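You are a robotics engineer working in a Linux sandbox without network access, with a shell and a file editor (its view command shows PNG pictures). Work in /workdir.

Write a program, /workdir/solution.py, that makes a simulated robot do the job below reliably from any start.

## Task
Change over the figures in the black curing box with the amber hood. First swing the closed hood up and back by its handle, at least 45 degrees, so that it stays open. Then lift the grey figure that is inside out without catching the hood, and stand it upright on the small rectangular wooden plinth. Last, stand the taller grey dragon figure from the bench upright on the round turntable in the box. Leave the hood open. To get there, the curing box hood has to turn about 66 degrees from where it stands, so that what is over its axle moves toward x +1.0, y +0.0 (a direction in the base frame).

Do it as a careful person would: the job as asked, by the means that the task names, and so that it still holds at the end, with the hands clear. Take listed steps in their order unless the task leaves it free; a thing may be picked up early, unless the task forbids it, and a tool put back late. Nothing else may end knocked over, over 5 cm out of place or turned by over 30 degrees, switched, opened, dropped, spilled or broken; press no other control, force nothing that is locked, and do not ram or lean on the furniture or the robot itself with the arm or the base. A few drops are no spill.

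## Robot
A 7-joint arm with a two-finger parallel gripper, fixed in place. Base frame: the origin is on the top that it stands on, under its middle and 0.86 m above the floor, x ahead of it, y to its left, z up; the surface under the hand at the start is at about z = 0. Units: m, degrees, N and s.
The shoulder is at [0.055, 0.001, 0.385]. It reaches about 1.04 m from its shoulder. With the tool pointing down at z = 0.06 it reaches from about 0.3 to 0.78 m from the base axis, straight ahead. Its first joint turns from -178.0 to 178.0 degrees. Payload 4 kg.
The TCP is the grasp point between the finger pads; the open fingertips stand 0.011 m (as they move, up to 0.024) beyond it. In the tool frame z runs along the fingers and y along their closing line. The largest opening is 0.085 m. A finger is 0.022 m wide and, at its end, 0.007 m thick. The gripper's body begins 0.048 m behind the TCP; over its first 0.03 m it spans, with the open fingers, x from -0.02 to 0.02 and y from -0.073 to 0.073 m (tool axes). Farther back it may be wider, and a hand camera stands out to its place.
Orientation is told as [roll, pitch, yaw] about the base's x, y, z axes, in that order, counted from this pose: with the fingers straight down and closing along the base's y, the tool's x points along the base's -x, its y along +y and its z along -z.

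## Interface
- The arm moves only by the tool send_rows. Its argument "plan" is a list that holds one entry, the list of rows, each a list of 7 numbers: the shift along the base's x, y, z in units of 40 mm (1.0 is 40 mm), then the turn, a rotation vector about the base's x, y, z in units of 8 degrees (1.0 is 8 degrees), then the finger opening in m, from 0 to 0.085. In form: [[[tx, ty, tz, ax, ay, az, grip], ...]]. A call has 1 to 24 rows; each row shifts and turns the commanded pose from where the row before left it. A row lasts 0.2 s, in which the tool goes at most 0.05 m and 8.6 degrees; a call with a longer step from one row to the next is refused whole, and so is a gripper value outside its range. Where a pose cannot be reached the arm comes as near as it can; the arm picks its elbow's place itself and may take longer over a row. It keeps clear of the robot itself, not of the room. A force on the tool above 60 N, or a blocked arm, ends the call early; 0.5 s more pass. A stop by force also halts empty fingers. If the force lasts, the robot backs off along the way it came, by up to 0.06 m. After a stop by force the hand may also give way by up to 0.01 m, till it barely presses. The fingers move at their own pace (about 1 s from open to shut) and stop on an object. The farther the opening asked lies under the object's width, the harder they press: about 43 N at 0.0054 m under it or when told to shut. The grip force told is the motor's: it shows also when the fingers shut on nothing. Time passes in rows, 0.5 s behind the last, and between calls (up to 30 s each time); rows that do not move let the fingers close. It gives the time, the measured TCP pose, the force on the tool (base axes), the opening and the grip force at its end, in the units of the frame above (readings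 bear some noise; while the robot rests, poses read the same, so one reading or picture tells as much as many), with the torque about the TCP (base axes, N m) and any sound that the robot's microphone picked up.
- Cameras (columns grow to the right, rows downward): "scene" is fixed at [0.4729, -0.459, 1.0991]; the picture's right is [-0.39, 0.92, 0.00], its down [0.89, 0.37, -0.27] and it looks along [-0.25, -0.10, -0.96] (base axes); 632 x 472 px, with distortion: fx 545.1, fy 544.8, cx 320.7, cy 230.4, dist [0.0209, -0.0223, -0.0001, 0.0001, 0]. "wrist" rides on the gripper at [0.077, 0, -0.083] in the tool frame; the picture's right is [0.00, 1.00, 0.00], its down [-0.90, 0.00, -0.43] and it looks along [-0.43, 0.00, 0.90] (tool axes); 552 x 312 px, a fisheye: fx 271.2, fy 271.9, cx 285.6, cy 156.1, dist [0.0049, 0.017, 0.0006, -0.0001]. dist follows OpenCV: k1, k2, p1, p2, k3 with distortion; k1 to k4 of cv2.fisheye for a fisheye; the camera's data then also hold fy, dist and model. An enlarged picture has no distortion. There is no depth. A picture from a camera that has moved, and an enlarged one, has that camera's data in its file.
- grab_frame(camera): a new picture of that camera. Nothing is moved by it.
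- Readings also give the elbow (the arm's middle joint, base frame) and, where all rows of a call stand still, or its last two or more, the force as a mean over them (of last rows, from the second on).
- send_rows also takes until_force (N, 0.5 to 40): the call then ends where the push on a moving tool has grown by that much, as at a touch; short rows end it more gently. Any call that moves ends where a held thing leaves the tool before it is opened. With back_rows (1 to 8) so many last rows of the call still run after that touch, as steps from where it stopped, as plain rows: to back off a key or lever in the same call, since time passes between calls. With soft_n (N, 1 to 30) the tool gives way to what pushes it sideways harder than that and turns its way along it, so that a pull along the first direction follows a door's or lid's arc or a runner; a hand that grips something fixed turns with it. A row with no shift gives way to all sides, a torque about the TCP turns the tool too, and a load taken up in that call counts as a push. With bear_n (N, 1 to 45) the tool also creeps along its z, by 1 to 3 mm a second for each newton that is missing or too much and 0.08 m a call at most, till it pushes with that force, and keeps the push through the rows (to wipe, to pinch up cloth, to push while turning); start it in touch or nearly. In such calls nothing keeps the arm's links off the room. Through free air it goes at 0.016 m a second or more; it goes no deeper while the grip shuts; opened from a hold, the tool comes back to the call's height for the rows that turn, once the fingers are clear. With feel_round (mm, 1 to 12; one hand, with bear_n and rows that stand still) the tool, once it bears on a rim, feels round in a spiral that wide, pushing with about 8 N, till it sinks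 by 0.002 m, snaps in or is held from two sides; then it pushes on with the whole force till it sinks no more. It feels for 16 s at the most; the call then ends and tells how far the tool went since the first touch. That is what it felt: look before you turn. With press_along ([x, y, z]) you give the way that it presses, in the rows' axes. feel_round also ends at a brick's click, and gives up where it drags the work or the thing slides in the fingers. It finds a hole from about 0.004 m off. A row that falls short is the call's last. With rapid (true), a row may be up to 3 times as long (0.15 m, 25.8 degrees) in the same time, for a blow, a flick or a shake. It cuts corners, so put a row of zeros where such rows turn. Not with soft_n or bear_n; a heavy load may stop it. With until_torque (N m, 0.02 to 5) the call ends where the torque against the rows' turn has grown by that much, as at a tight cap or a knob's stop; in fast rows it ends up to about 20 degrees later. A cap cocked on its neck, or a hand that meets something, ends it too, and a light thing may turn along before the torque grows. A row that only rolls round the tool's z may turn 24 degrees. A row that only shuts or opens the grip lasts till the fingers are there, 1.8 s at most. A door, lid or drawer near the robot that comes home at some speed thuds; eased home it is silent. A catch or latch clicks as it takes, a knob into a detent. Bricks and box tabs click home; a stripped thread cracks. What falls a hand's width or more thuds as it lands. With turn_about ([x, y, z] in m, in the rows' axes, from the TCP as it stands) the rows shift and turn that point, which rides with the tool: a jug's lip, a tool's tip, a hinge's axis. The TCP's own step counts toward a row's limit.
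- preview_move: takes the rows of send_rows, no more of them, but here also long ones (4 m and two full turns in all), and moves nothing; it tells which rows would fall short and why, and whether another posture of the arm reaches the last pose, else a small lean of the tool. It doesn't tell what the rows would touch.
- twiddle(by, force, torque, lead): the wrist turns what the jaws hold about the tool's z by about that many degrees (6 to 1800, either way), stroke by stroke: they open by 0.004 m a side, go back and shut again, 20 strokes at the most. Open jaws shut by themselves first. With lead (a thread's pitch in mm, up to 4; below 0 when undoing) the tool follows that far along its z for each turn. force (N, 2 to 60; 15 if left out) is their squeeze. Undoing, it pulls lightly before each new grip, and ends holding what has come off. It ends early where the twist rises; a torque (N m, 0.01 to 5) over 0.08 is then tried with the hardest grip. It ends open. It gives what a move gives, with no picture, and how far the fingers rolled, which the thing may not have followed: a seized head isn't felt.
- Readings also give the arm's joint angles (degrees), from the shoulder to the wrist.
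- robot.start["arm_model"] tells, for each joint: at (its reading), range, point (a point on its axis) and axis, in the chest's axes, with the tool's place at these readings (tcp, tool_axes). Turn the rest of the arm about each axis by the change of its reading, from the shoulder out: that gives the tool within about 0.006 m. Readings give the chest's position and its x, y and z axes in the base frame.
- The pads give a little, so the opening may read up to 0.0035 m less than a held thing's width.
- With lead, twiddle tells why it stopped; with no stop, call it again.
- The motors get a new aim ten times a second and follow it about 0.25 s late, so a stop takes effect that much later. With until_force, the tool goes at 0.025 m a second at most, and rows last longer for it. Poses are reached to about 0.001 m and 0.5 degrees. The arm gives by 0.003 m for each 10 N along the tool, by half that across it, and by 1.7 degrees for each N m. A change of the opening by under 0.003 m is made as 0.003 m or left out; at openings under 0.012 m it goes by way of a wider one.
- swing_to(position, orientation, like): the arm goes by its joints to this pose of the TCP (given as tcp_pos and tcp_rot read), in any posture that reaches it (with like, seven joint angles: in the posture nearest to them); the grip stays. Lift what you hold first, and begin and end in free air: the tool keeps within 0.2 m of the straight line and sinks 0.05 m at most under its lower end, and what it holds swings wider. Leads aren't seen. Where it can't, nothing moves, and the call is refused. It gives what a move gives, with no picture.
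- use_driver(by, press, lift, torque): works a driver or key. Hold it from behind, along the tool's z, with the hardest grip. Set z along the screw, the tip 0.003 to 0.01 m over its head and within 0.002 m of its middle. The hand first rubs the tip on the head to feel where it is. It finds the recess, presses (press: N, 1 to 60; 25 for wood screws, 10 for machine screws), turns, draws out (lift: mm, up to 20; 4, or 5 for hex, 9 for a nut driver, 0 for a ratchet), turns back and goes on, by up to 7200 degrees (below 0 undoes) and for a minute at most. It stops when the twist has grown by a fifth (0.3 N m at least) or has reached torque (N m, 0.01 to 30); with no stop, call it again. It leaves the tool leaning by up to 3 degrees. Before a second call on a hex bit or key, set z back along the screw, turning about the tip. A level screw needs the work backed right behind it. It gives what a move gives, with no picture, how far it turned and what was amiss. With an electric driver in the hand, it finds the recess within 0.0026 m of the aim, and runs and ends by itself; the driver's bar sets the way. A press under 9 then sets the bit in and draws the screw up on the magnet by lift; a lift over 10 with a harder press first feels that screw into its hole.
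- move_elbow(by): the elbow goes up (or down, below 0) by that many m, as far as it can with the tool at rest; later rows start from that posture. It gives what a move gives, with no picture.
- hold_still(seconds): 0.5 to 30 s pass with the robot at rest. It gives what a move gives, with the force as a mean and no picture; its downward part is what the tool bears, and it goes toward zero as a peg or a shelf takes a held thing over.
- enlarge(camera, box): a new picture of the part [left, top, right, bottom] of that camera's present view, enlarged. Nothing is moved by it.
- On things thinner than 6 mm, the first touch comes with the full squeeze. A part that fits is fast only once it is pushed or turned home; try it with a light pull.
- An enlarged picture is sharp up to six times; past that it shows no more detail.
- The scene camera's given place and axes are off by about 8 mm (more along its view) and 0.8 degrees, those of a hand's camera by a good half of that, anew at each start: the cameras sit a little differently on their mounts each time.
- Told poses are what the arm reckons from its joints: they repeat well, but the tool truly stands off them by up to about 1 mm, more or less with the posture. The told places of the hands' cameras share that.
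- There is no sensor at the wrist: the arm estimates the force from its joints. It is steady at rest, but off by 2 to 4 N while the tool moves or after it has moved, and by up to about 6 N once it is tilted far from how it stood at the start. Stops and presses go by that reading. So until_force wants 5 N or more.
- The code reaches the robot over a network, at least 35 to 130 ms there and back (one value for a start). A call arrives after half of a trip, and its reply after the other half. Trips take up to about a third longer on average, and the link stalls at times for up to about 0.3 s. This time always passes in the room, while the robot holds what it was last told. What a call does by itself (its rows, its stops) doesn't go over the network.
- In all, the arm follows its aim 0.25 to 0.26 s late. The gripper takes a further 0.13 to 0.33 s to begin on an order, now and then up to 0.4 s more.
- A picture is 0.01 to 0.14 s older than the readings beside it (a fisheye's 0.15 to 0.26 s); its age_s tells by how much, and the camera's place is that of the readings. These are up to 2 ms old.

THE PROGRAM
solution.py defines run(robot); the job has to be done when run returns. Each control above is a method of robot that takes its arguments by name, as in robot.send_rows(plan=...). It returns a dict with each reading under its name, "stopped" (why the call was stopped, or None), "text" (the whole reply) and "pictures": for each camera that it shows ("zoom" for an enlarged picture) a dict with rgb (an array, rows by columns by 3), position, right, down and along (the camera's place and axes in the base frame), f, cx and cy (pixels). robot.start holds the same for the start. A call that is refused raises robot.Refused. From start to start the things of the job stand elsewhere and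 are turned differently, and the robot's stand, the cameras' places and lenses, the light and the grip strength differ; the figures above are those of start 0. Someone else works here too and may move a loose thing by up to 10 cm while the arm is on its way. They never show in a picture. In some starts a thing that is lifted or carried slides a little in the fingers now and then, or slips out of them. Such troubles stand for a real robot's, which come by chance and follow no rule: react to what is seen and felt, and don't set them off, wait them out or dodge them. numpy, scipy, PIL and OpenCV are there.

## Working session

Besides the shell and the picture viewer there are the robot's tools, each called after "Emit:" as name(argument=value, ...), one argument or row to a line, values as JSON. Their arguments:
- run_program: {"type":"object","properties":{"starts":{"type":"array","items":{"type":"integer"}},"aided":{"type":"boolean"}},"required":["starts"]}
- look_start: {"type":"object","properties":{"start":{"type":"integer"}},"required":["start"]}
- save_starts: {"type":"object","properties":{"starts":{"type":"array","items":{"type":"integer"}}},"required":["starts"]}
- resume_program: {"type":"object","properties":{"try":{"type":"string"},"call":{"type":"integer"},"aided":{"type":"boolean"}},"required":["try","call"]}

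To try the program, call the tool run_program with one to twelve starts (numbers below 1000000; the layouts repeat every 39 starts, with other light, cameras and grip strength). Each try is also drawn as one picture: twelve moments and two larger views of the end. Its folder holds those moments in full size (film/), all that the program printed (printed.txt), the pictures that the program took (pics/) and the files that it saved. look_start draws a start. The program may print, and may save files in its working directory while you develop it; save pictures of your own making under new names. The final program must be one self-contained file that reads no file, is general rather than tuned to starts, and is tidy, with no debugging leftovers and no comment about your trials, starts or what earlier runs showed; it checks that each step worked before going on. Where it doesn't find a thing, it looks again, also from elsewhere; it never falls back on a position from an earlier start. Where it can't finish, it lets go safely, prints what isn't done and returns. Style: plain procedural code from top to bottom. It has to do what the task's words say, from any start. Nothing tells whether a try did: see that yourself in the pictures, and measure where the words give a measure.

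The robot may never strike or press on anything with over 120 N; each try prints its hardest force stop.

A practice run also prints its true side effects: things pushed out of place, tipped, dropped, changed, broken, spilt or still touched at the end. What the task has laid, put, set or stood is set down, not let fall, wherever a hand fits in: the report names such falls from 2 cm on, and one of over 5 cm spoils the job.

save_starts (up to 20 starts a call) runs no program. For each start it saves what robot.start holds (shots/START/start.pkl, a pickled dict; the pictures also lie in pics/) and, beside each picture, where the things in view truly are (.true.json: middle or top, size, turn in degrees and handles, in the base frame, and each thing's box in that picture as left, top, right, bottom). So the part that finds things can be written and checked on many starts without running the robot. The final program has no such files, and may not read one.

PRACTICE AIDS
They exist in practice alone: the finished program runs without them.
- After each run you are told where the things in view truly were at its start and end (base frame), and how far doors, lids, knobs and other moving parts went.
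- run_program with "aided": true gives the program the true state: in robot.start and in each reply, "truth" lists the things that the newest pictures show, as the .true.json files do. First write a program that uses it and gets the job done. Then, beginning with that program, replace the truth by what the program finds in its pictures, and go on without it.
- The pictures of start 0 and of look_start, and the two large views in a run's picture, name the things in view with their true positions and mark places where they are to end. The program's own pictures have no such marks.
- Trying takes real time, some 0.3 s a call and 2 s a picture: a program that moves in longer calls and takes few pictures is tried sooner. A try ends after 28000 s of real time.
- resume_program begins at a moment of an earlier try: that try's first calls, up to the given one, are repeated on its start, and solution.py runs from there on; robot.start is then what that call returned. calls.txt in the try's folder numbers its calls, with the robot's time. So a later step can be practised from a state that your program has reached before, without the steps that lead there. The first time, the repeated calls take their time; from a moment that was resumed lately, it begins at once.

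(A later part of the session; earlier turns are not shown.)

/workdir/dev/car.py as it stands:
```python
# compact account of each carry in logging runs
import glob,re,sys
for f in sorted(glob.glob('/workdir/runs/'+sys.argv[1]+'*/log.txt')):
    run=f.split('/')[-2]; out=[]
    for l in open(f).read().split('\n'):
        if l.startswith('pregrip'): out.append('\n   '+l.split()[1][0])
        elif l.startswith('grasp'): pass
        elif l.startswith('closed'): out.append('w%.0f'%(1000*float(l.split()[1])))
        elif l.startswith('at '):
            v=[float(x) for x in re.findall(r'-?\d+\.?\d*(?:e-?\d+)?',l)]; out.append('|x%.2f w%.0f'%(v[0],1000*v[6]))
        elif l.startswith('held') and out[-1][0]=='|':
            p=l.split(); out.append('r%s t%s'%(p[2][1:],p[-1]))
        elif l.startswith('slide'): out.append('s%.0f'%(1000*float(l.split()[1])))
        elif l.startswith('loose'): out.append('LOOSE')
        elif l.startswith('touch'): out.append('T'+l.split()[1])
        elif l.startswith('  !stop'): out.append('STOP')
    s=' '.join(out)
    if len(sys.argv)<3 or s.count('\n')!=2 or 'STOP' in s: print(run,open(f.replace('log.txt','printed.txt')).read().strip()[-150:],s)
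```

Emit:
run_program(
  starts=[2068,2069,2070,2071,2072,2073,2074,2075],
)

```text
start 2068: the program ran to its end; ended at 250 s after 182 calls; force stops 0; side effects: none; picture: runs/049_start2068/film.png
truly, at the start (base frame, m): curing box hood middle [0.464, -0.64, 0.125], turned to -0.0 degrees (shut 0.0, open 85.0); statue plinth middle [0.061, -0.551, 0.013], turned -75.0 degrees; raw dragon casting middle [0.185, -0.478, 0.053], turned -42.0 degrees; resin casting manual middle [0.533, -0.014, 0.455], turned -90.0 degrees; turntable manual middle [0.54, 0.004, 0.455], turned -90.0 degrees; drum tuning manual middle [0.537, 0.022, 0.455], turned -90.0 degrees; patch wiring manual middle [0.542, 0.04, 0.455], turned -90.0 degrees; room acoustics manual middle [0.532, 0.058, 0.455], turned -90.0 degrees; mic placement manual middle [0.532, 0.076, 0.455], turned -90.0 degrees; tape deck manual middle [0.537, 0.112, 0.455], turned -90.0 degrees; soldering station heat knob middle [0.433, 0.105, 0.245], turned to -0.0 degrees (shut 0.0, open 270.0); bright paint pot middle [0.652, -0.363, 0.583], turned -78.0 degrees; bright paint pot middle [0.652, -0.406, 0.583], turned -91.0 degrees; soldering station power switch middle [0.429, 0.205, 0.24], turned to -0.0 degrees (shut 0.0, open 44.0); ultrasonic bath time knob middle [0.39, -0.31, 0.109], turned to 0.0 degrees (shut 0.0, open 60.0); pickup winder zero button middle [0.325, -0.078, 0.063], slid to -0.0 (shut 0.0, open 0.002)
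truly, at the end (base frame, m): curing box hood middle [0.607, -0.64, 0.157], turned to 73.0 degrees (shut 0.0, open 85.0); raw robot casting middle [0.058, -0.554, 0.061], turned 6.0 degrees; statue plinth middle [0.061, -0.551, 0.013], turned -75.0 degrees; raw dragon casting middle [0.465, -0.637, 0.101], turned -146.0 degrees; curing box turntable top top [0.465, -0.64, 0.048], turned -73.0 degrees; water jug middle [0.145, -0.33, 0.073], turned -90.0 degrees; curing box start button middle [0.32, -0.57, 0.043], slid to -0.0 (shut 0.0, open 0.002); ultrasonic bath start button middle [0.392, -0.365, 0.103], slid to -0.0 (shut 0.0, open 0.002); ultrasonic bath time knob middle [0.39, -0.31, 0.109], turned to 0.0 degrees (shut 0.0, open 60.0); bright paint pot middle [0.245, -0.77, 0.023], turned 0.0 degrees; cleaning tank middle [0.52, -0.37, 0.118], turned 0.0 degrees; curing box turntable middle [0.465, -0.64, 0.045], turned to -17.2 degrees (shut 0.0, open 360.0); sponge middle [0.025, -0.77, 0.016]
truly, parts that move: curing box hood turns from 0 (shut) to 85 (open) degrees: -0 at the start, -0 to 74.6 on the way, 73 at the end; soldering station heat knob turns from 0 (shut) to 270 (open) degrees: -0 at the start, -0 to -0 on the way, -0 at the end; soldering station power switch turns from 0 (shut) to 44 (open) degrees: -0 at the start, -0 to -0 on the way, -0 at the end; ultrasonic bath time knob turns from 0 (shut) to 60 (open) degrees: 0 at the start, 0 to 0 on the way, 0 at the end; pickup winder zero button slides from 0 (shut) to 2 (open) mm: -0 at the start, -0 to -0 on the way, -0 at the end; ultrasonic bath start button slides from 0 (shut) to 2 (open) mm: -0 at the start, -0 to -0 on the way, -0 at the end; curing box start button slides from 0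 (shut) to 2 (open) mm: -0 at the start, -0 to -0 on the way, -0 at the end; paint mixer shake button slides from 0 (shut) to 2 (open) mm: -0 at the start, -0 to -0 on the way, -0 at the end

start 2069: the program ran to its end; ended at 281 s after 190 calls; force stops 0; side effects: none; picture: runs/049_start2069/film.png
truly, at the start (base frame, m): curing box hood middle [0.464, -0.69, 0.125], turned to -0.0 degrees (shut 0.0, open 85.0); statue plinth middle [0.083, -0.619, 0.013], turned 14.0 degrees; raw dragon casting middle [0.082, -0.737, 0.053], turned -74.0 degrees; resin casting manual middle [0.533, -0.064, 0.455], turned -90.0 degrees; turntable manual middle [0.54, -0.046, 0.455], turned -90.0 degrees; drum tuning manual middle [0.537, -0.028, 0.455], turned -90.0 degrees; ultrasonic bath time knob middle [0.39, -0.36, 0.109], turned to 0.0 degrees (shut 0.0, open 60.0); patch wiring manual middle [0.542, -0.01, 0.455], turned -90.0 degrees; room acoustics manual middle [0.532, 0.008, 0.455], turned -90.0 degrees; ultrasonic bath start button middle [0.392, -0.415, 0.103], slid to -0.0 (shut 0.0, open 0.002); mic placement manual middle [0.532, 0.026, 0.455], turned -90.0 degrees; valve data manual middle [0.541, 0.044, 0.455], turned -90.0 degrees; soldering station heat knob middle [0.433, 0.055, 0.245], turned to -0.0 degrees (shut 0.0, open 270.0); tape deck manual middle [0.537, 0.062, 0.455], turned -90.0 degrees; cleaning tank middle [0.52, -0.42, 0.118], turned 0.0 degrees; pickup winder zero button middle [0.325, -0.128, 0.063], slid to -0.0 (shut 0.0, open 0.002)
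truly, at the end (base frame, m): curing box hood middle [0.6, -0.69, 0.159], turned to 69.8 degrees (shut 0.0, open 85.0); raw robot casting middle [0.081, -0.617, 0.061], turned -22.0 degrees; statue plinth middle [0.083, -0.619, 0.013], turned 14.0 degrees; raw dragon casting middle [0.462, -0.691, 0.101], turned 30.0 degrees; curing box turntable top top [0.465, -0.69, 0.048], turned -106.0 degrees; water jug middle [0.145, -0.38, 0.073], turned -90.0 degrees; curing box start button middle [0.32, -0.62, 0.043], slid to -0.0 (shut 0.0, open 0.002); ultrasonic bath start button middle [0.392, -0.415, 0.103], slid to -0.0 (shut 0.0, open 0.002); ultrasonic bath time knob middle [0.39, -0.36, 0.109], turned to 0.0 degrees (shut 0.0, open 60.0); cleaning tank middle [0.52, -0.42, 0.118], turned 0.0 degrees; curing box turntable middle [0.465, -0.69, 0.045], turned to 16.3 degrees (shut 0.0, open 360.0)
truly, parts that move: curing box hood turns from 0 (shut) to 85 (open) degrees: -0 at the start, -0 to 71.8 on the way, 69.8 at the end; ultrasonic bath time knob turns from 0 (shut) to 60 (open) degrees: 0 at the start, 0 to 0 on the way, 0 at the end; ultrasonic bath start button slides from 0 (shut) to 2 (open) mm: -0 at the start, -0 to -0 on the way, -0 at the end; soldering station heat knob turns from 0 (shut) to 270 (open) degrees: -0 at the start, -0 to -0 on the way, -0 at the end; pickup winder zero button slides from 0 (shut) to 2 (open) mm: -0 at the start, -0 to -0 on the way, -0 at the end; curing box start button slides from 0 (shut) to 2 (open) mm: -0 at the start, -0 to -0 on the way, -0 at the end; paint mixer shake button slides from 0 (shut) to 2 (open) mm: -0 at the start, -0 to -0 on the way, -0 at the end; badge press lever turns from 0 (shut) to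 35 (open) degrees: -0 at the start, -0 to -0 on the way, -0 at the end

start 2070: the program ran to its end; ended at 243 s after 178 calls; force stops 0; side effects: none; picture: runs/049_start2070/film.png
truly, at the start (base frame, m): curing box hood middle [0.464, -0.64, 0.125], turned to -0.0 degrees (shut 0.0, open 85.0); statue plinth middle [0.182, -0.767, 0.013], turned -56.0 degrees; raw dragon casting middle [0.135, -0.591, 0.053], turned 70.0 degrees; resin casting manual middle [0.533, -0.014, 0.455], turned -90.0 degrees; turntable manual middle [0.54, 0.004, 0.455], turned -90.0 degrees; drum tuning manual middle [0.537, 0.022, 0.455], turned -90.0 degrees; patch wiring manual middle [0.542, 0.04, 0.455], turned -90.0 degrees; room acoustics manual middle [0.532, 0.058, 0.455], turned -90.0 degrees; mic placement manual middle [0.532, 0.076, 0.455], turned -90.0 degrees; valve data manual middle [0.541, 0.094, 0.455], turned -90.0 degrees; tape deck manual middle [0.537, 0.112, 0.455], turned -90.0 degrees; soldering station heat knob middle [0.433, 0.105, 0.245], turned to -0.0 degrees (shut 0.0, open 270.0); bright paint pot middle [0.652, -0.363, 0.583], turned -78.0 degrees; ultrasonic bath time knob middle [0.39, -0.31, 0.109], turned to 0.0 degrees (shut 0.0, open 60.0); pickup winder crank middle [0.225, -0.029, 0.094], turned to 0.0 degrees (shut 0.0, open 360.0); pickup winder zero button middle [0.325, -0.078, 0.063], slid to -0.0 (shut 0.0, open 0.002)
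truly, at the end (base frame, m): curing box hood middle [0.605, -0.64, 0.158], turned to 71.9 degrees (shut 0.0, open 85.0); raw robot casting middle [0.18, -0.765, 0.061], turned 148.0 degrees; statue plinth middle [0.182, -0.767, 0.013], turned -57.0 degrees; raw dragon casting middle [0.466, -0.642, 0.101], turned 65.0 degrees; curing box turntable top top [0.465, -0.64, 0.048], turned -93.0 degrees; water jug middle [0.145, -0.33, 0.073], turned -90.0 degrees; curing box start button middle [0.32, -0.57, 0.043], slid to -0.0 (shut 0.0, open 0.002); ultrasonic bath start button middle [0.392, -0.365, 0.103], slid to -0.0 (shut 0.0, open 0.002); ultrasonic bath time knob middle [0.39, -0.31, 0.109], turned to 0.0 degrees (shut 0.0, open 60.0); cleaning tank middle [0.52, -0.37, 0.118], turned 0.0 degrees; curing box turntable middle [0.465, -0.64, 0.045], turned to 3.1 degrees (shut 0.0, open 360.0)
truly, parts that move: curing box hood turns from 0 (shut) to 85 (open) degrees: -0 at the start, -0 to 73.9 on the way, 71.9 at the end; soldering station heat knob turns from 0 (shut) to 270 (open) degrees: -0 at the start, -0 to -0 on the way, -0 at the end; ultrasonic bath time knob turns from 0 (shut) to 60 (open) degrees: 0 at the start, 0 to 0 on the way, 0 at the end; pickup winder crank turns from 0 (shut) to 360 (open) degrees: 0 at the start, 0 to 0 on the way, 0 at the end; pickup winder zero button slides from 0 (shut) to 2 (open) mm: -0 at the start, -0 to -0 on the way, -0 at the end; ultrasonic bath start button slides from 0 (shut) to 2 (open) mm: -0 at the start, -0 to -0 on the way, -0 at the end; curing box start button slides from 0 (shut) to 2 (open) mm: -0 at the start, -0 to -0 on the way, -0 at the end; paint mixer shake button slides from 0 (shut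) to 2 (open) mm: -0 at the start, -0 to -0 on the way, -0 at the end

start 2071: the program ran to its end; ended at 314 s after 222 calls; force stops 0; side effects: none; picture: runs/049_start2071/film.png
truly, at the start (base frame, m): curing box hood middle [0.464, -0.64, 0.125], turned to -0.0 degrees (shut 0.0, open 85.0); statue plinth middle [0.048, -0.518, 0.013], turned -76.0 degrees; raw dragon casting middle [0.26, -0.5, 0.053], turned 160.0 degrees; water jug middle [0.145, -0.33, 0.073], turned -90.0 degrees; ultrasonic bath start button middle [0.392, -0.365, 0.103], slid to -0.0 (shut 0.0, open 0.002); ultrasonic bath time knob middle [0.39, -0.31, 0.109], turned to 0.0 degrees (shut 0.0, open 60.0); curing box start button middle [0.32, -0.57, 0.043], slid to -0.0 (shut 0.0, open 0.002)
truly, at the end (base frame, m): curing box hood middle [0.602, -0.64, 0.159], turned to 70.7 degrees (shut 0.0, open 85.0); raw robot casting middle [0.043, -0.518, 0.061], turned -172.0 degrees; statue plinth middle [0.048, -0.518, 0.013], turned -76.0 degrees; raw dragon casting middle [0.465, -0.641, 0.101], turned 4.0 degrees; curing box turntable top top [0.465, -0.64, 0.048], turned -108.0 degrees; water jug middle [0.145, -0.33, 0.073], turned -90.0 degrees; curing box start button middle [0.32, -0.57, 0.043], slid to -0.0 (shut 0.0, open 0.002); ultrasonic bath start button middle [0.392, -0.365, 0.103], slid to -0.0 (shut 0.0, open 0.002); ultrasonic bath time knob middle [0.39, -0.31, 0.109], turned to 0.0 degrees (shut 0.0, open 60.0); bright paint pot middle [0.22, -0.77, 0.023], turned 0.0 degrees; cleaning tank middle [0.52, -0.37, 0.118], turned 0.0 degrees; curing box turntable middle [0.465, -0.64, 0.045], turned to 18.5 degrees (shut 0.0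, open 360.0)
truly, parts that move: curing box hood turns from 0 (shut) to 85 (open) degrees: -0 at the start, -0 to 72.8 on the way, 70.7 at the end; ultrasonic bath start button slides from 0 (shut) to 2 (open) mm: -0 at the start, -0 to -0 on the way, -0 at the end; ultrasonic bath time knob turns from 0 (shut) to 60 (open) degrees: 0 at the start, 0 to 0 on the way, 0 at the end; curing box start button slides from 0 (shut) to 2 (open) mm: -0 at the start, -0 to -0 on the way, -0 at the end; paint mixer shake button slides from 0 (shut) to 2 (open) mm: -0 at the start, -0 to -0 on the way, -0 at the end; badge press lever turns from 0 (shut) to 35 (open) degrees: -0 at the start, -0 to -0 on the way, -0 at the end; paint mixer spinning cup turns from 0 (shut) to 360 (open) degrees: 0 at the start, 0 to 0 on the way, 0 at the end; badge press ram slides from 0 (shut) to 87 (open) mm: -0 at the start, -0 to -0 on the way, -0 at the end

start 2072: the program ran to its end; ended at 304 s after 222 calls; force stops 0; side effects: none; picture: runs/049_start2072/film.png
truly, at the start (base frame, m): curing box hood middle [0.464, -0.64, 0.125], turned to -0.0 degrees (shut 0.0, open 85.0); statue plinth middle [0.11, -0.724, 0.013], turned -178.0 degrees; raw dragon casting middle [0.153, -0.822, 0.053], turned 5.0 degrees; water jug middle [0.145, -0.33, 0.073], turned -90.0 degrees; ultrasonic bath start button middle [0.392, -0.365, 0.103], slid to -0.0 (shut 0.0, open 0.002); ultrasonic bath time knob middle [0.39, -0.31, 0.109], turned to 0.0 degrees (shut 0.0, open 60.0); curing box start button middle [0.32, -0.57, 0.043], slid to -0.0 (shut 0.0, open 0.002)
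truly, at the end (base frame, m): curing box hood middle [0.602, -0.64, 0.159], turned to 70.7 degrees (shut 0.0, open 85.0); raw robot casting middle [0.111, -0.723, 0.061], turned -119.0 degrees; statue plinth middle [0.11, -0.724, 0.013], turned -178.0 degrees; raw dragon casting middle [0.464, -0.641, 0.101], turned 102.0 degrees; curing box turntable top top [0.465, -0.64, 0.048], turned -96.0 degrees; water jug middle [0.145, -0.33, 0.073], turned -90.0 degrees; curing box start button middle [0.32, -0.57, 0.043], slid to -0.0 (shut 0.0, open 0.002); ultrasonic bath start button middle [0.392, -0.365, 0.103], slid to -0.0 (shut 0.0, open 0.002); ultrasonic bath time knob middle [0.39, -0.31, 0.109], turned to 0.0 degrees (shut 0.0, open 60.0); cleaning tank middle [0.52, -0.37, 0.118], turned 0.0 degrees; curing box turntable middle [0.465, -0.64, 0.045], turned to 6.4 degrees (shut 0.0, open 360.0)
truly, parts that move: curing box hood turns from 0 (shut) to 85 (open) degrees: -0 at the start, -0 to 72.7 on the way, 70.7 at the end; ultrasonic bath start button slides from 0 (shut) to 2 (open) mm: -0 at the start, -0 to -0 on the way, -0 at the end; ultrasonic bath time knob turns from 0 (shut) to 60 (open) degrees: 0 at the start, 0 to 0 on the way, 0 at the end; curing box start button slides from 0 (shut) to 2 (open) mm: -0 at the start, -0 to -0 on the way, -0 at the end; pickup winder wire spool turns from 0 (shut) to 360 (open) degrees: 0 at the start, 0 to 0 on the way, 0 at the end; paint mixer shake button slides from 0 (shut) to 2 (open) mm: -0 at the start, -0 to -0 on the way, -0 at the end; paint mixer spinning cup turns from 0 (shut) to 360 (open) degrees: 0 at the start, 0 to 0 on the way, 0 at the end; badge press lever turns from 0 (shut) to 35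 (open) degrees: -0 at the start, -0 to -0 on the way, -0 at the end

start 2073: the program ran to its end; ended at 246 s after 186 calls; force stops 0; side effects: none; picture: runs/049_start2073/film.png
truly, at the start (base frame, m): curing box hood middle [0.464, -0.64, 0.125], turned to -0.0 degrees (shut 0.0, open 85.0); statue plinth middle [0.05, -0.57, 0.013], turned -93.0 degrees; raw dragon casting middle [0.258, -0.459, 0.053], turned 101.0 degrees; resin casting manual middle [0.533, -0.014, 0.455], turned -90.0 degrees; turntable manual middle [0.54, 0.004, 0.455], turned -90.0 degrees; bright paint pot middle [0.652, -0.32, 0.583], turned -115.0 degrees; drum tuning manual middle [0.537, 0.022, 0.455], turned -90.0 degrees; bright paint pot middle [0.652, -0.363, 0.583], turned -78.0 degrees; patch wiring manual middle [0.542, 0.04, 0.455], turned -90.0 degrees; ultrasonic bath time knob middle [0.39, -0.31, 0.109], turned to 0.0 degrees (shut 0.0, open 60.0); bright paint pot middle [0.652, -0.406, 0.583], turned -91.0 degrees; room acoustics manual middle [0.532, 0.058, 0.455], turned -90.0 degrees; ultrasonic bath start button middle [0.392, -0.365, 0.103], slid to -0.0 (shut 0.0, open 0.002); cleaning tank middle [0.52, -0.37, 0.118], turned 0.0 degrees; mic placement manual middle [0.532, 0.076, 0.455], turned -90.0 degrees; bright paint pot middle [0.652, -0.449, 0.583], turned -104.0 degrees
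truly, at the end (base frame, m): curing box hood middle [0.605, -0.64, 0.158], turned to 71.9 degrees (shut 0.0, open 85.0); raw robot casting middle [0.053, -0.57, 0.061], turned -5.0 degrees; statue plinth middle [0.05, -0.57, 0.013], turned -93.0 degrees; raw dragon casting middle [0.465, -0.641, 0.101], turned 8.0 degrees; curing box turntable top top [0.465, -0.64, 0.048], turned -87.0 degrees; water jug middle [0.145, -0.33, 0.073], turned -90.0 degrees; curing box start button middle [0.32, -0.57, 0.043], slid to -0.0 (shut 0.0, open 0.002); ultrasonic bath start button middle [0.392, -0.365, 0.103], slid to -0.0 (shut 0.0, open 0.002); ultrasonic bath time knob middle [0.39, -0.31, 0.109], turned to 0.0 degrees (shut 0.0, open 60.0); bright paint pot middle [0.244, -0.77, 0.023], turned 0.0 degrees; cleaning tank middle [0.52, -0.37, 0.118], turned 0.0 degrees; curing box turntable middle [0.465, -0.64, 0.045], turned to -3.2 degrees (shut 0.0, open 360.0); sponge middle [0.024, -0.77, 0.016]
truly, parts that move: curing box hood turns from 0 (shut) to 85 (open) degrees: -0 at the start, -0 to 73.7 on the way, 71.9 at the end; ultrasonic bath time knob turns from 0 (shut) to 60 (open) degrees: 0 at the start, 0 to 0 on the way, 0 at the end; ultrasonic bath start button slides from 0 (shut) to 2 (open) mm: -0 at the start, -0 to -0 on the way, -0 at the end; curing box start button slides from 0 (shut) to 2 (open) mm: -0 at the start, -0 to -0 on the way, -0 at the end; paint mixer shake button slides from 0 (shut) to 2 (open) mm: -0 at the start, -0 to -0 on the way, -0 at the end; badge press lever turns from 0 (shut) to 35 (open) degrees: -0 at the start, -0 to -0 on the way, -0 at the end; paint mixer spinning cup turns from 0 (shut) to 360 (open) degrees: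 0 at the start, 0 to 0 on the way, 0 at the end; badge press ram slides from 0 (shut) to 87 (open) mm: -0 at the start, -0 to -0 on the way, -0 at the end

start 2074: the program ran to its end; ended at 260 s after 186 calls; force stops 0; side effects: none; picture: runs/049_start2074/film.png
truly, at the start (base frame, m): curing box hood middle [0.464, -0.64, 0.125], turned to -0.0 degrees (shut 0.0, open 85.0); statue plinth middle [0.034, -0.499, 0.013], turned -25.0 degrees; raw dragon casting middle [0.187, -0.496, 0.053], turned 1.0 degrees; water jug middle [0.145, -0.33, 0.073], turned -90.0 degrees; ultrasonic bath start button middle [0.392, -0.365, 0.103], slid to -0.0 (shut 0.0, open 0.002)
truly, at the end (base frame, m): curing box hood middle [0.603, -0.64, 0.158], turned to 70.9 degrees (shut 0.0, open 85.0); raw robot casting middle [0.034, -0.501, 0.061], turned 158.0 degrees; statue plinth middle [0.034, -0.499, 0.013], turned -25.0 degrees; raw dragon casting middle [0.465, -0.639, 0.101], turned -144.0 degrees; curing box turntable top top [0.465, -0.64, 0.048], turned -83.0 degrees; water jug middle [0.145, -0.33, 0.073], turned -90.0 degrees; curing box start button middle [0.32, -0.57, 0.043], slid to -0.0 (shut 0.0, open 0.002); ultrasonic bath start button middle [0.392, -0.365, 0.103], slid to -0.0 (shut 0.0, open 0.002); ultrasonic bath time knob middle [0.39, -0.31, 0.109], turned to 0.0 degrees (shut 0.0, open 60.0); bright paint pot middle [0.213, -0.77, 0.023], turned 0.0 degrees; cleaning tank middle [0.52, -0.37, 0.118], turned 0.0 degrees; curing box turntable middle [0.465, -0.64, 0.045], turned to -6.6 degrees (shut 0.0, open 360.0)
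truly, parts that move: curing box hood turns from 0 (shut) to 85 (open) degrees: -0 at the start, -0 to 72.9 on the way, 70.9 at the end; ultrasonic bath start button slides from 0 (shut) to 2 (open) mm: -0 at the start, -0 to -0 on the way, -0 at the end; ultrasonic bath time knob turns from 0 (shut) to 60 (open) degrees: 0 at the start, 0 to 0 on the way, 0 at the end; curing box start button slides from 0 (shut) to 2 (open) mm: -0 at the start, -0 to -0 on the way, -0 at the end; pickup winder wire spool turns from 0 (shut) to 360 (open) degrees: 0 at the start, 0 to 0 on the way, 0 at the end; paint mixer shake button slides from 0 (shut) to 2 (open) mm: -0 at the start, -0 to -0 on the way, -0 at the end; paint mixer spinning cup turns from 0 (shut) to 360 (open) degrees: 0 at the start, 0 to 0 on the way, 0 at the end; badge press lever turns from 0 (shut) to 35 (open) degrees: -0 at the start, -0 to -0 on the way, -0 at the end

start 2075: the program ran to its end; ended at 252 s after 182 calls; force stops 0; side effects: none; picture: runs/049_start2075/film.png
truly, at the start (base frame, m): curing box hood middle [0.464, -0.69, 0.125], turned to -0.0 degrees (shut 0.0, open 85.0); statue plinth middle [0.03, -0.674, 0.013], turned -90.0 degrees; raw dragon casting middle [0.179, -0.789, 0.053], turned -16.0 degrees; resin casting manual middle [0.533, -0.064, 0.455], turned -90.0 degrees; turntable manual middle [0.54, -0.046, 0.455], turned -90.0 degrees; drum tuning manual middle [0.537, -0.028, 0.455], turned -90.0 degrees; ultrasonic bath time knob middle [0.39, -0.36, 0.109], turned to 0.0 degrees (shut 0.0, open 60.0); patch wiring manual middle [0.542, -0.01, 0.455], turned -90.0 degrees; ultrasonic bath start button middle [0.392, -0.415,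 0.103], slid to -0.0 (shut 0.0, open 0.002); room acoustics manual middle [0.532, 0.008, 0.455], turned -90.0 degrees; mic placement manual middle [0.532, 0.026, 0.455], turned -90.0 degrees; valve data manual middle [0.541, 0.044, 0.455], turned -90.0 degrees; cleaning tank middle [0.52, -0.42, 0.118], turned 0.0 degrees; pickup winder zero button middle [0.325, -0.128, 0.063], slid to -0.0 (shut 0.0, open 0.002); soldering station heat knob middle [0.433, 0.055, 0.245], turned to -0.0 degrees (shut 0.0, open 270.0); tape deck manual middle [0.537, 0.062, 0.455], turned -90.0 degrees
truly, at the end (base frame, m): curing box hood middle [0.605, -0.69, 0.157], turned to 72.2 degrees (shut 0.0, open 85.0); raw robot casting middle [0.026, -0.672, 0.061], turned 162.0 degrees; statue plinth middle [0.03, -0.674, 0.013], turned -90.0 degrees; raw dragon casting middle [0.464, -0.691, 0.101], turned -26.0 degrees; curing box turntable top top [0.465, -0.69, 0.048], turned -104.0 degrees; water jug middle [0.145, -0.38, 0.073], turned -90.0 degrees; curing box start button middle [0.32, -0.62, 0.043], slid to -0.0 (shut 0.0, open 0.002); ultrasonic bath start button middle [0.392, -0.415, 0.103], slid to -0.0 (shut 0.0, open 0.002); ultrasonic bath time knob middle [0.39, -0.36, 0.109], turned to 0.0 degrees (shut 0.0, open 60.0); cleaning tank middle [0.52, -0.42, 0.118], turned 0.0 degrees; curing box turntable middle [0.465, -0.69, 0.045], turned to 13.9 degrees (shut 0.0, open 360.0)
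truly, parts that move: curing box hood turns from 0 (shut) to 85 (open) degrees: -0 at the start, -0 to 73.9 on the way, 72.2 at the end; ultrasonic bath time knob turns from 0 (shut) to 60 (open) degrees: 0 at the start, 0 to 0 on the way, 0 at the end; ultrasonic bath start button slides from 0 (shut) to 2 (open) mm: -0 at the start, -0 to -0 on the way, -0 at the end; pickup winder zero button slides from 0 (shut) to 2 (open) mm: -0 at the start, -0 to -0 on the way, -0 at the end; soldering station heat knob turns from 0 (shut) to 270 (open) degrees: -0 at the start, -0 to -0 on the way, -0 at the end; curing box start button slides from 0 (shut) to 2 (open) mm: -0 at the start, -0 to -0 on the way, -0 at the end; pickup winder wire spool turns from 0 (shut) to 360 (open) degrees: 0 at the start, 0 to 0 on the way, 0 at the end; paint mixer shake button slides from 0 (shut) to 2 (open) mm: -0 at the start, -0 to -0 on the way, -0 at the end
```

```bash
cd /workdir && python3 dev/car.py 049 | cut -c1-230
```

```text
049_start2068  
   r w16 |x0.46 w16 r.75 t0 s0 |x0.29 w16 r.72 t1 s1 |x0.16 w16 r.74 t1 s1 |x0.12 w16 r.88 t1 s1 |x0.06 w16 r.79 t1 s1 T-1 
   d w50 |x0.20 w50 r.87 t0 s0 |x0.22 w50 r.7 t0 s0 |x0.23 w50 r.88 t0 s0 |x0.28 w50 r.72 t0 s0 |x0.46 w50 r.66 t0 s0 T0
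049_start2069  
   r w16 |x0.46 w16 r.82 t2 s-0 |x0.30 w16 r.71 t2 s0 |x0.19 w16 r.7 t2 s0 |x0.15 w16 r.9 t2 s0 |x0.08 w16 r.82 t2 s0 T-1 
   d w50 |x0.09 w50 r.78 t0 s-0 |x0.12 w50 r.82 t0 s-0 |x0.16 w50 r.72 t1 s1 |x0.20 w50 r.77 t3 s1 |x0.22 w50 r.73 t1 s1 |x0.28 w50 r.7 t3 s1 |x0.46 w50 r.69 t0 s1 T2
049_start2070  
   r w16 |x0.48 w16 r.75 t1 s-0 |x0.34 w16 r.69 t1 s-0 |x0.29 w16 r.72 t2 s1 |x0.22 w16 r.75 t2 s1 |x0.18 w16 r.8 t0 s1 T-1 
   d w50 |x0.13 w50 r.94 t0 s0 |x0.22 w50 r.9 t0 s0 |x0.27 w50 r.68 t0 s0 |x0.46 w50 r.61 t0 s-0 T1
049_start2071  
   r w24 |x0.46 w16 r.75 t1 s0 |x0.30 w16 r.47 t10 s8 |x0.16 w16 r.72 t0 s8 |x0.10 w16 r.94 t0 s8 |x0.04 w16 r.91 t0 s8 T8 T8 
   d w30 |x0.26 w30 r.73 t0 s-0 |x0.21 w30 r.66 t3 s11 LOOSE T2 
   d w30 |x0.22 w30 r.94 t1 s-0 |x0.22 w30 r.75 t1 s-0 |x0.27 w30 r.72 t1 s-0 |x0.46 w30 r.64 t1 s-0 T0
049_start2072  
   r w62 |x0.47 w62 r.84 t2 s-0 |x0.34 w62 r.67 t2 s0 |x0.30 w62 r.81 t2 s0 |x0.21 w62 r.77 t2 s0 |x0.16 w62 r.86 t2 s0 |x0.11 w62 r.82 t2 s-0 T-1 
   d w50 |x0.14 w49 r.91 t0 s0 |x0.14 w49 r.75 t0 s0 |x0.15 w49 r.74 t0 s0 |x0.18 w49 r.61 t1 s-2 |x0.17 w49 r.78 t1 s-2 |x0.21 w49 r.74 t1 s-2 |x0.27 w49 r.78 t1 s-2 |x0.46 w49 r.71 t1 s-2 T1
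049_start2073  
   r w16 |x0.46 w16 r.78 t0 s-0 |x0.30 w16 r.75 t2 s1 |x0.14 w16 r.73 t1 s-1 |x0.09 w16 r.87 t1 s-1 |x0.05 w16 r.79 t1 s-1 T0 
   d w29 |x0.26 w29 r.86 t0 s-0 |x0.25 w29 r.68 t0 s0 |x0.24 w29 r.91 t0 s0 |x0.23 w29 r.86 t0 s0 |x0.28 w29 r.75 t0 s0 |x0.46 w29 r.64 t0 s0 T1
049_start2074  
   r w16 |x0.48 w16 r.74 t0 s0 |x0.31 w16 r.7 t0 s0 |x0.15 w16 r.66 t0 s0 |x0.10 w16 r.88 t0 s0 |x0.07 w16 r.89 t0 s0 |x0.03 w16 r.85 t0 s0 T-1 
   d w50 |x0.20 w50 r.89 t0 s0 |x0.21 w50 r.75 t0 s1 |x0.23 w50 r.9 t0 s1 |x0.28 w50 r.75 t0 s1 |x0.46 w50 r.69 t0 s1 T0
049_start2075  
   r w16 |x0.44 w16 r.82 t0 s0 |x0.29 w16 r.74 t3 s2 |x0.13 w16 r.72 t0 s2 |x0.07 w16 r.9 t0 s2 |x0.03 w16 r.88 t0 s2 T-1 
   d w30 |x0.18 w30 r.94 t5 s0 |x0.23 w30 r.95 t5 s0 |x0.28 w30 r.76 t5 s0 |x0.43 w30 r.66 t3 s-2 |x0.46 w30 r.82 t3 s-2 T1
```

```bash
cd /workdir; cat dev/final.sh; sh dev/final.sh; wc solution.py; grep -n "log(" solution.py | head
```

```text
#!/bin/sh
# clean build: src without the log lines
cd /workdir; cat src/[a-z]_*.py | grep -v '^ *log(\|^ *if .*: log(' > solution.py; python3 dev/lint.py; awk 'length>120{print "long",NR,length}' solution.py; grep -n "log(" solution.py; wc -l solution.py
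unused ['run']
137:    light = np.log(picture["rgb"].astype(np.float32) + 12)
1235 solution.py
 1235  6975 57133 solution.py
137:    light = np.log(picture["rgb"].astype(np.float32) + 12)
```

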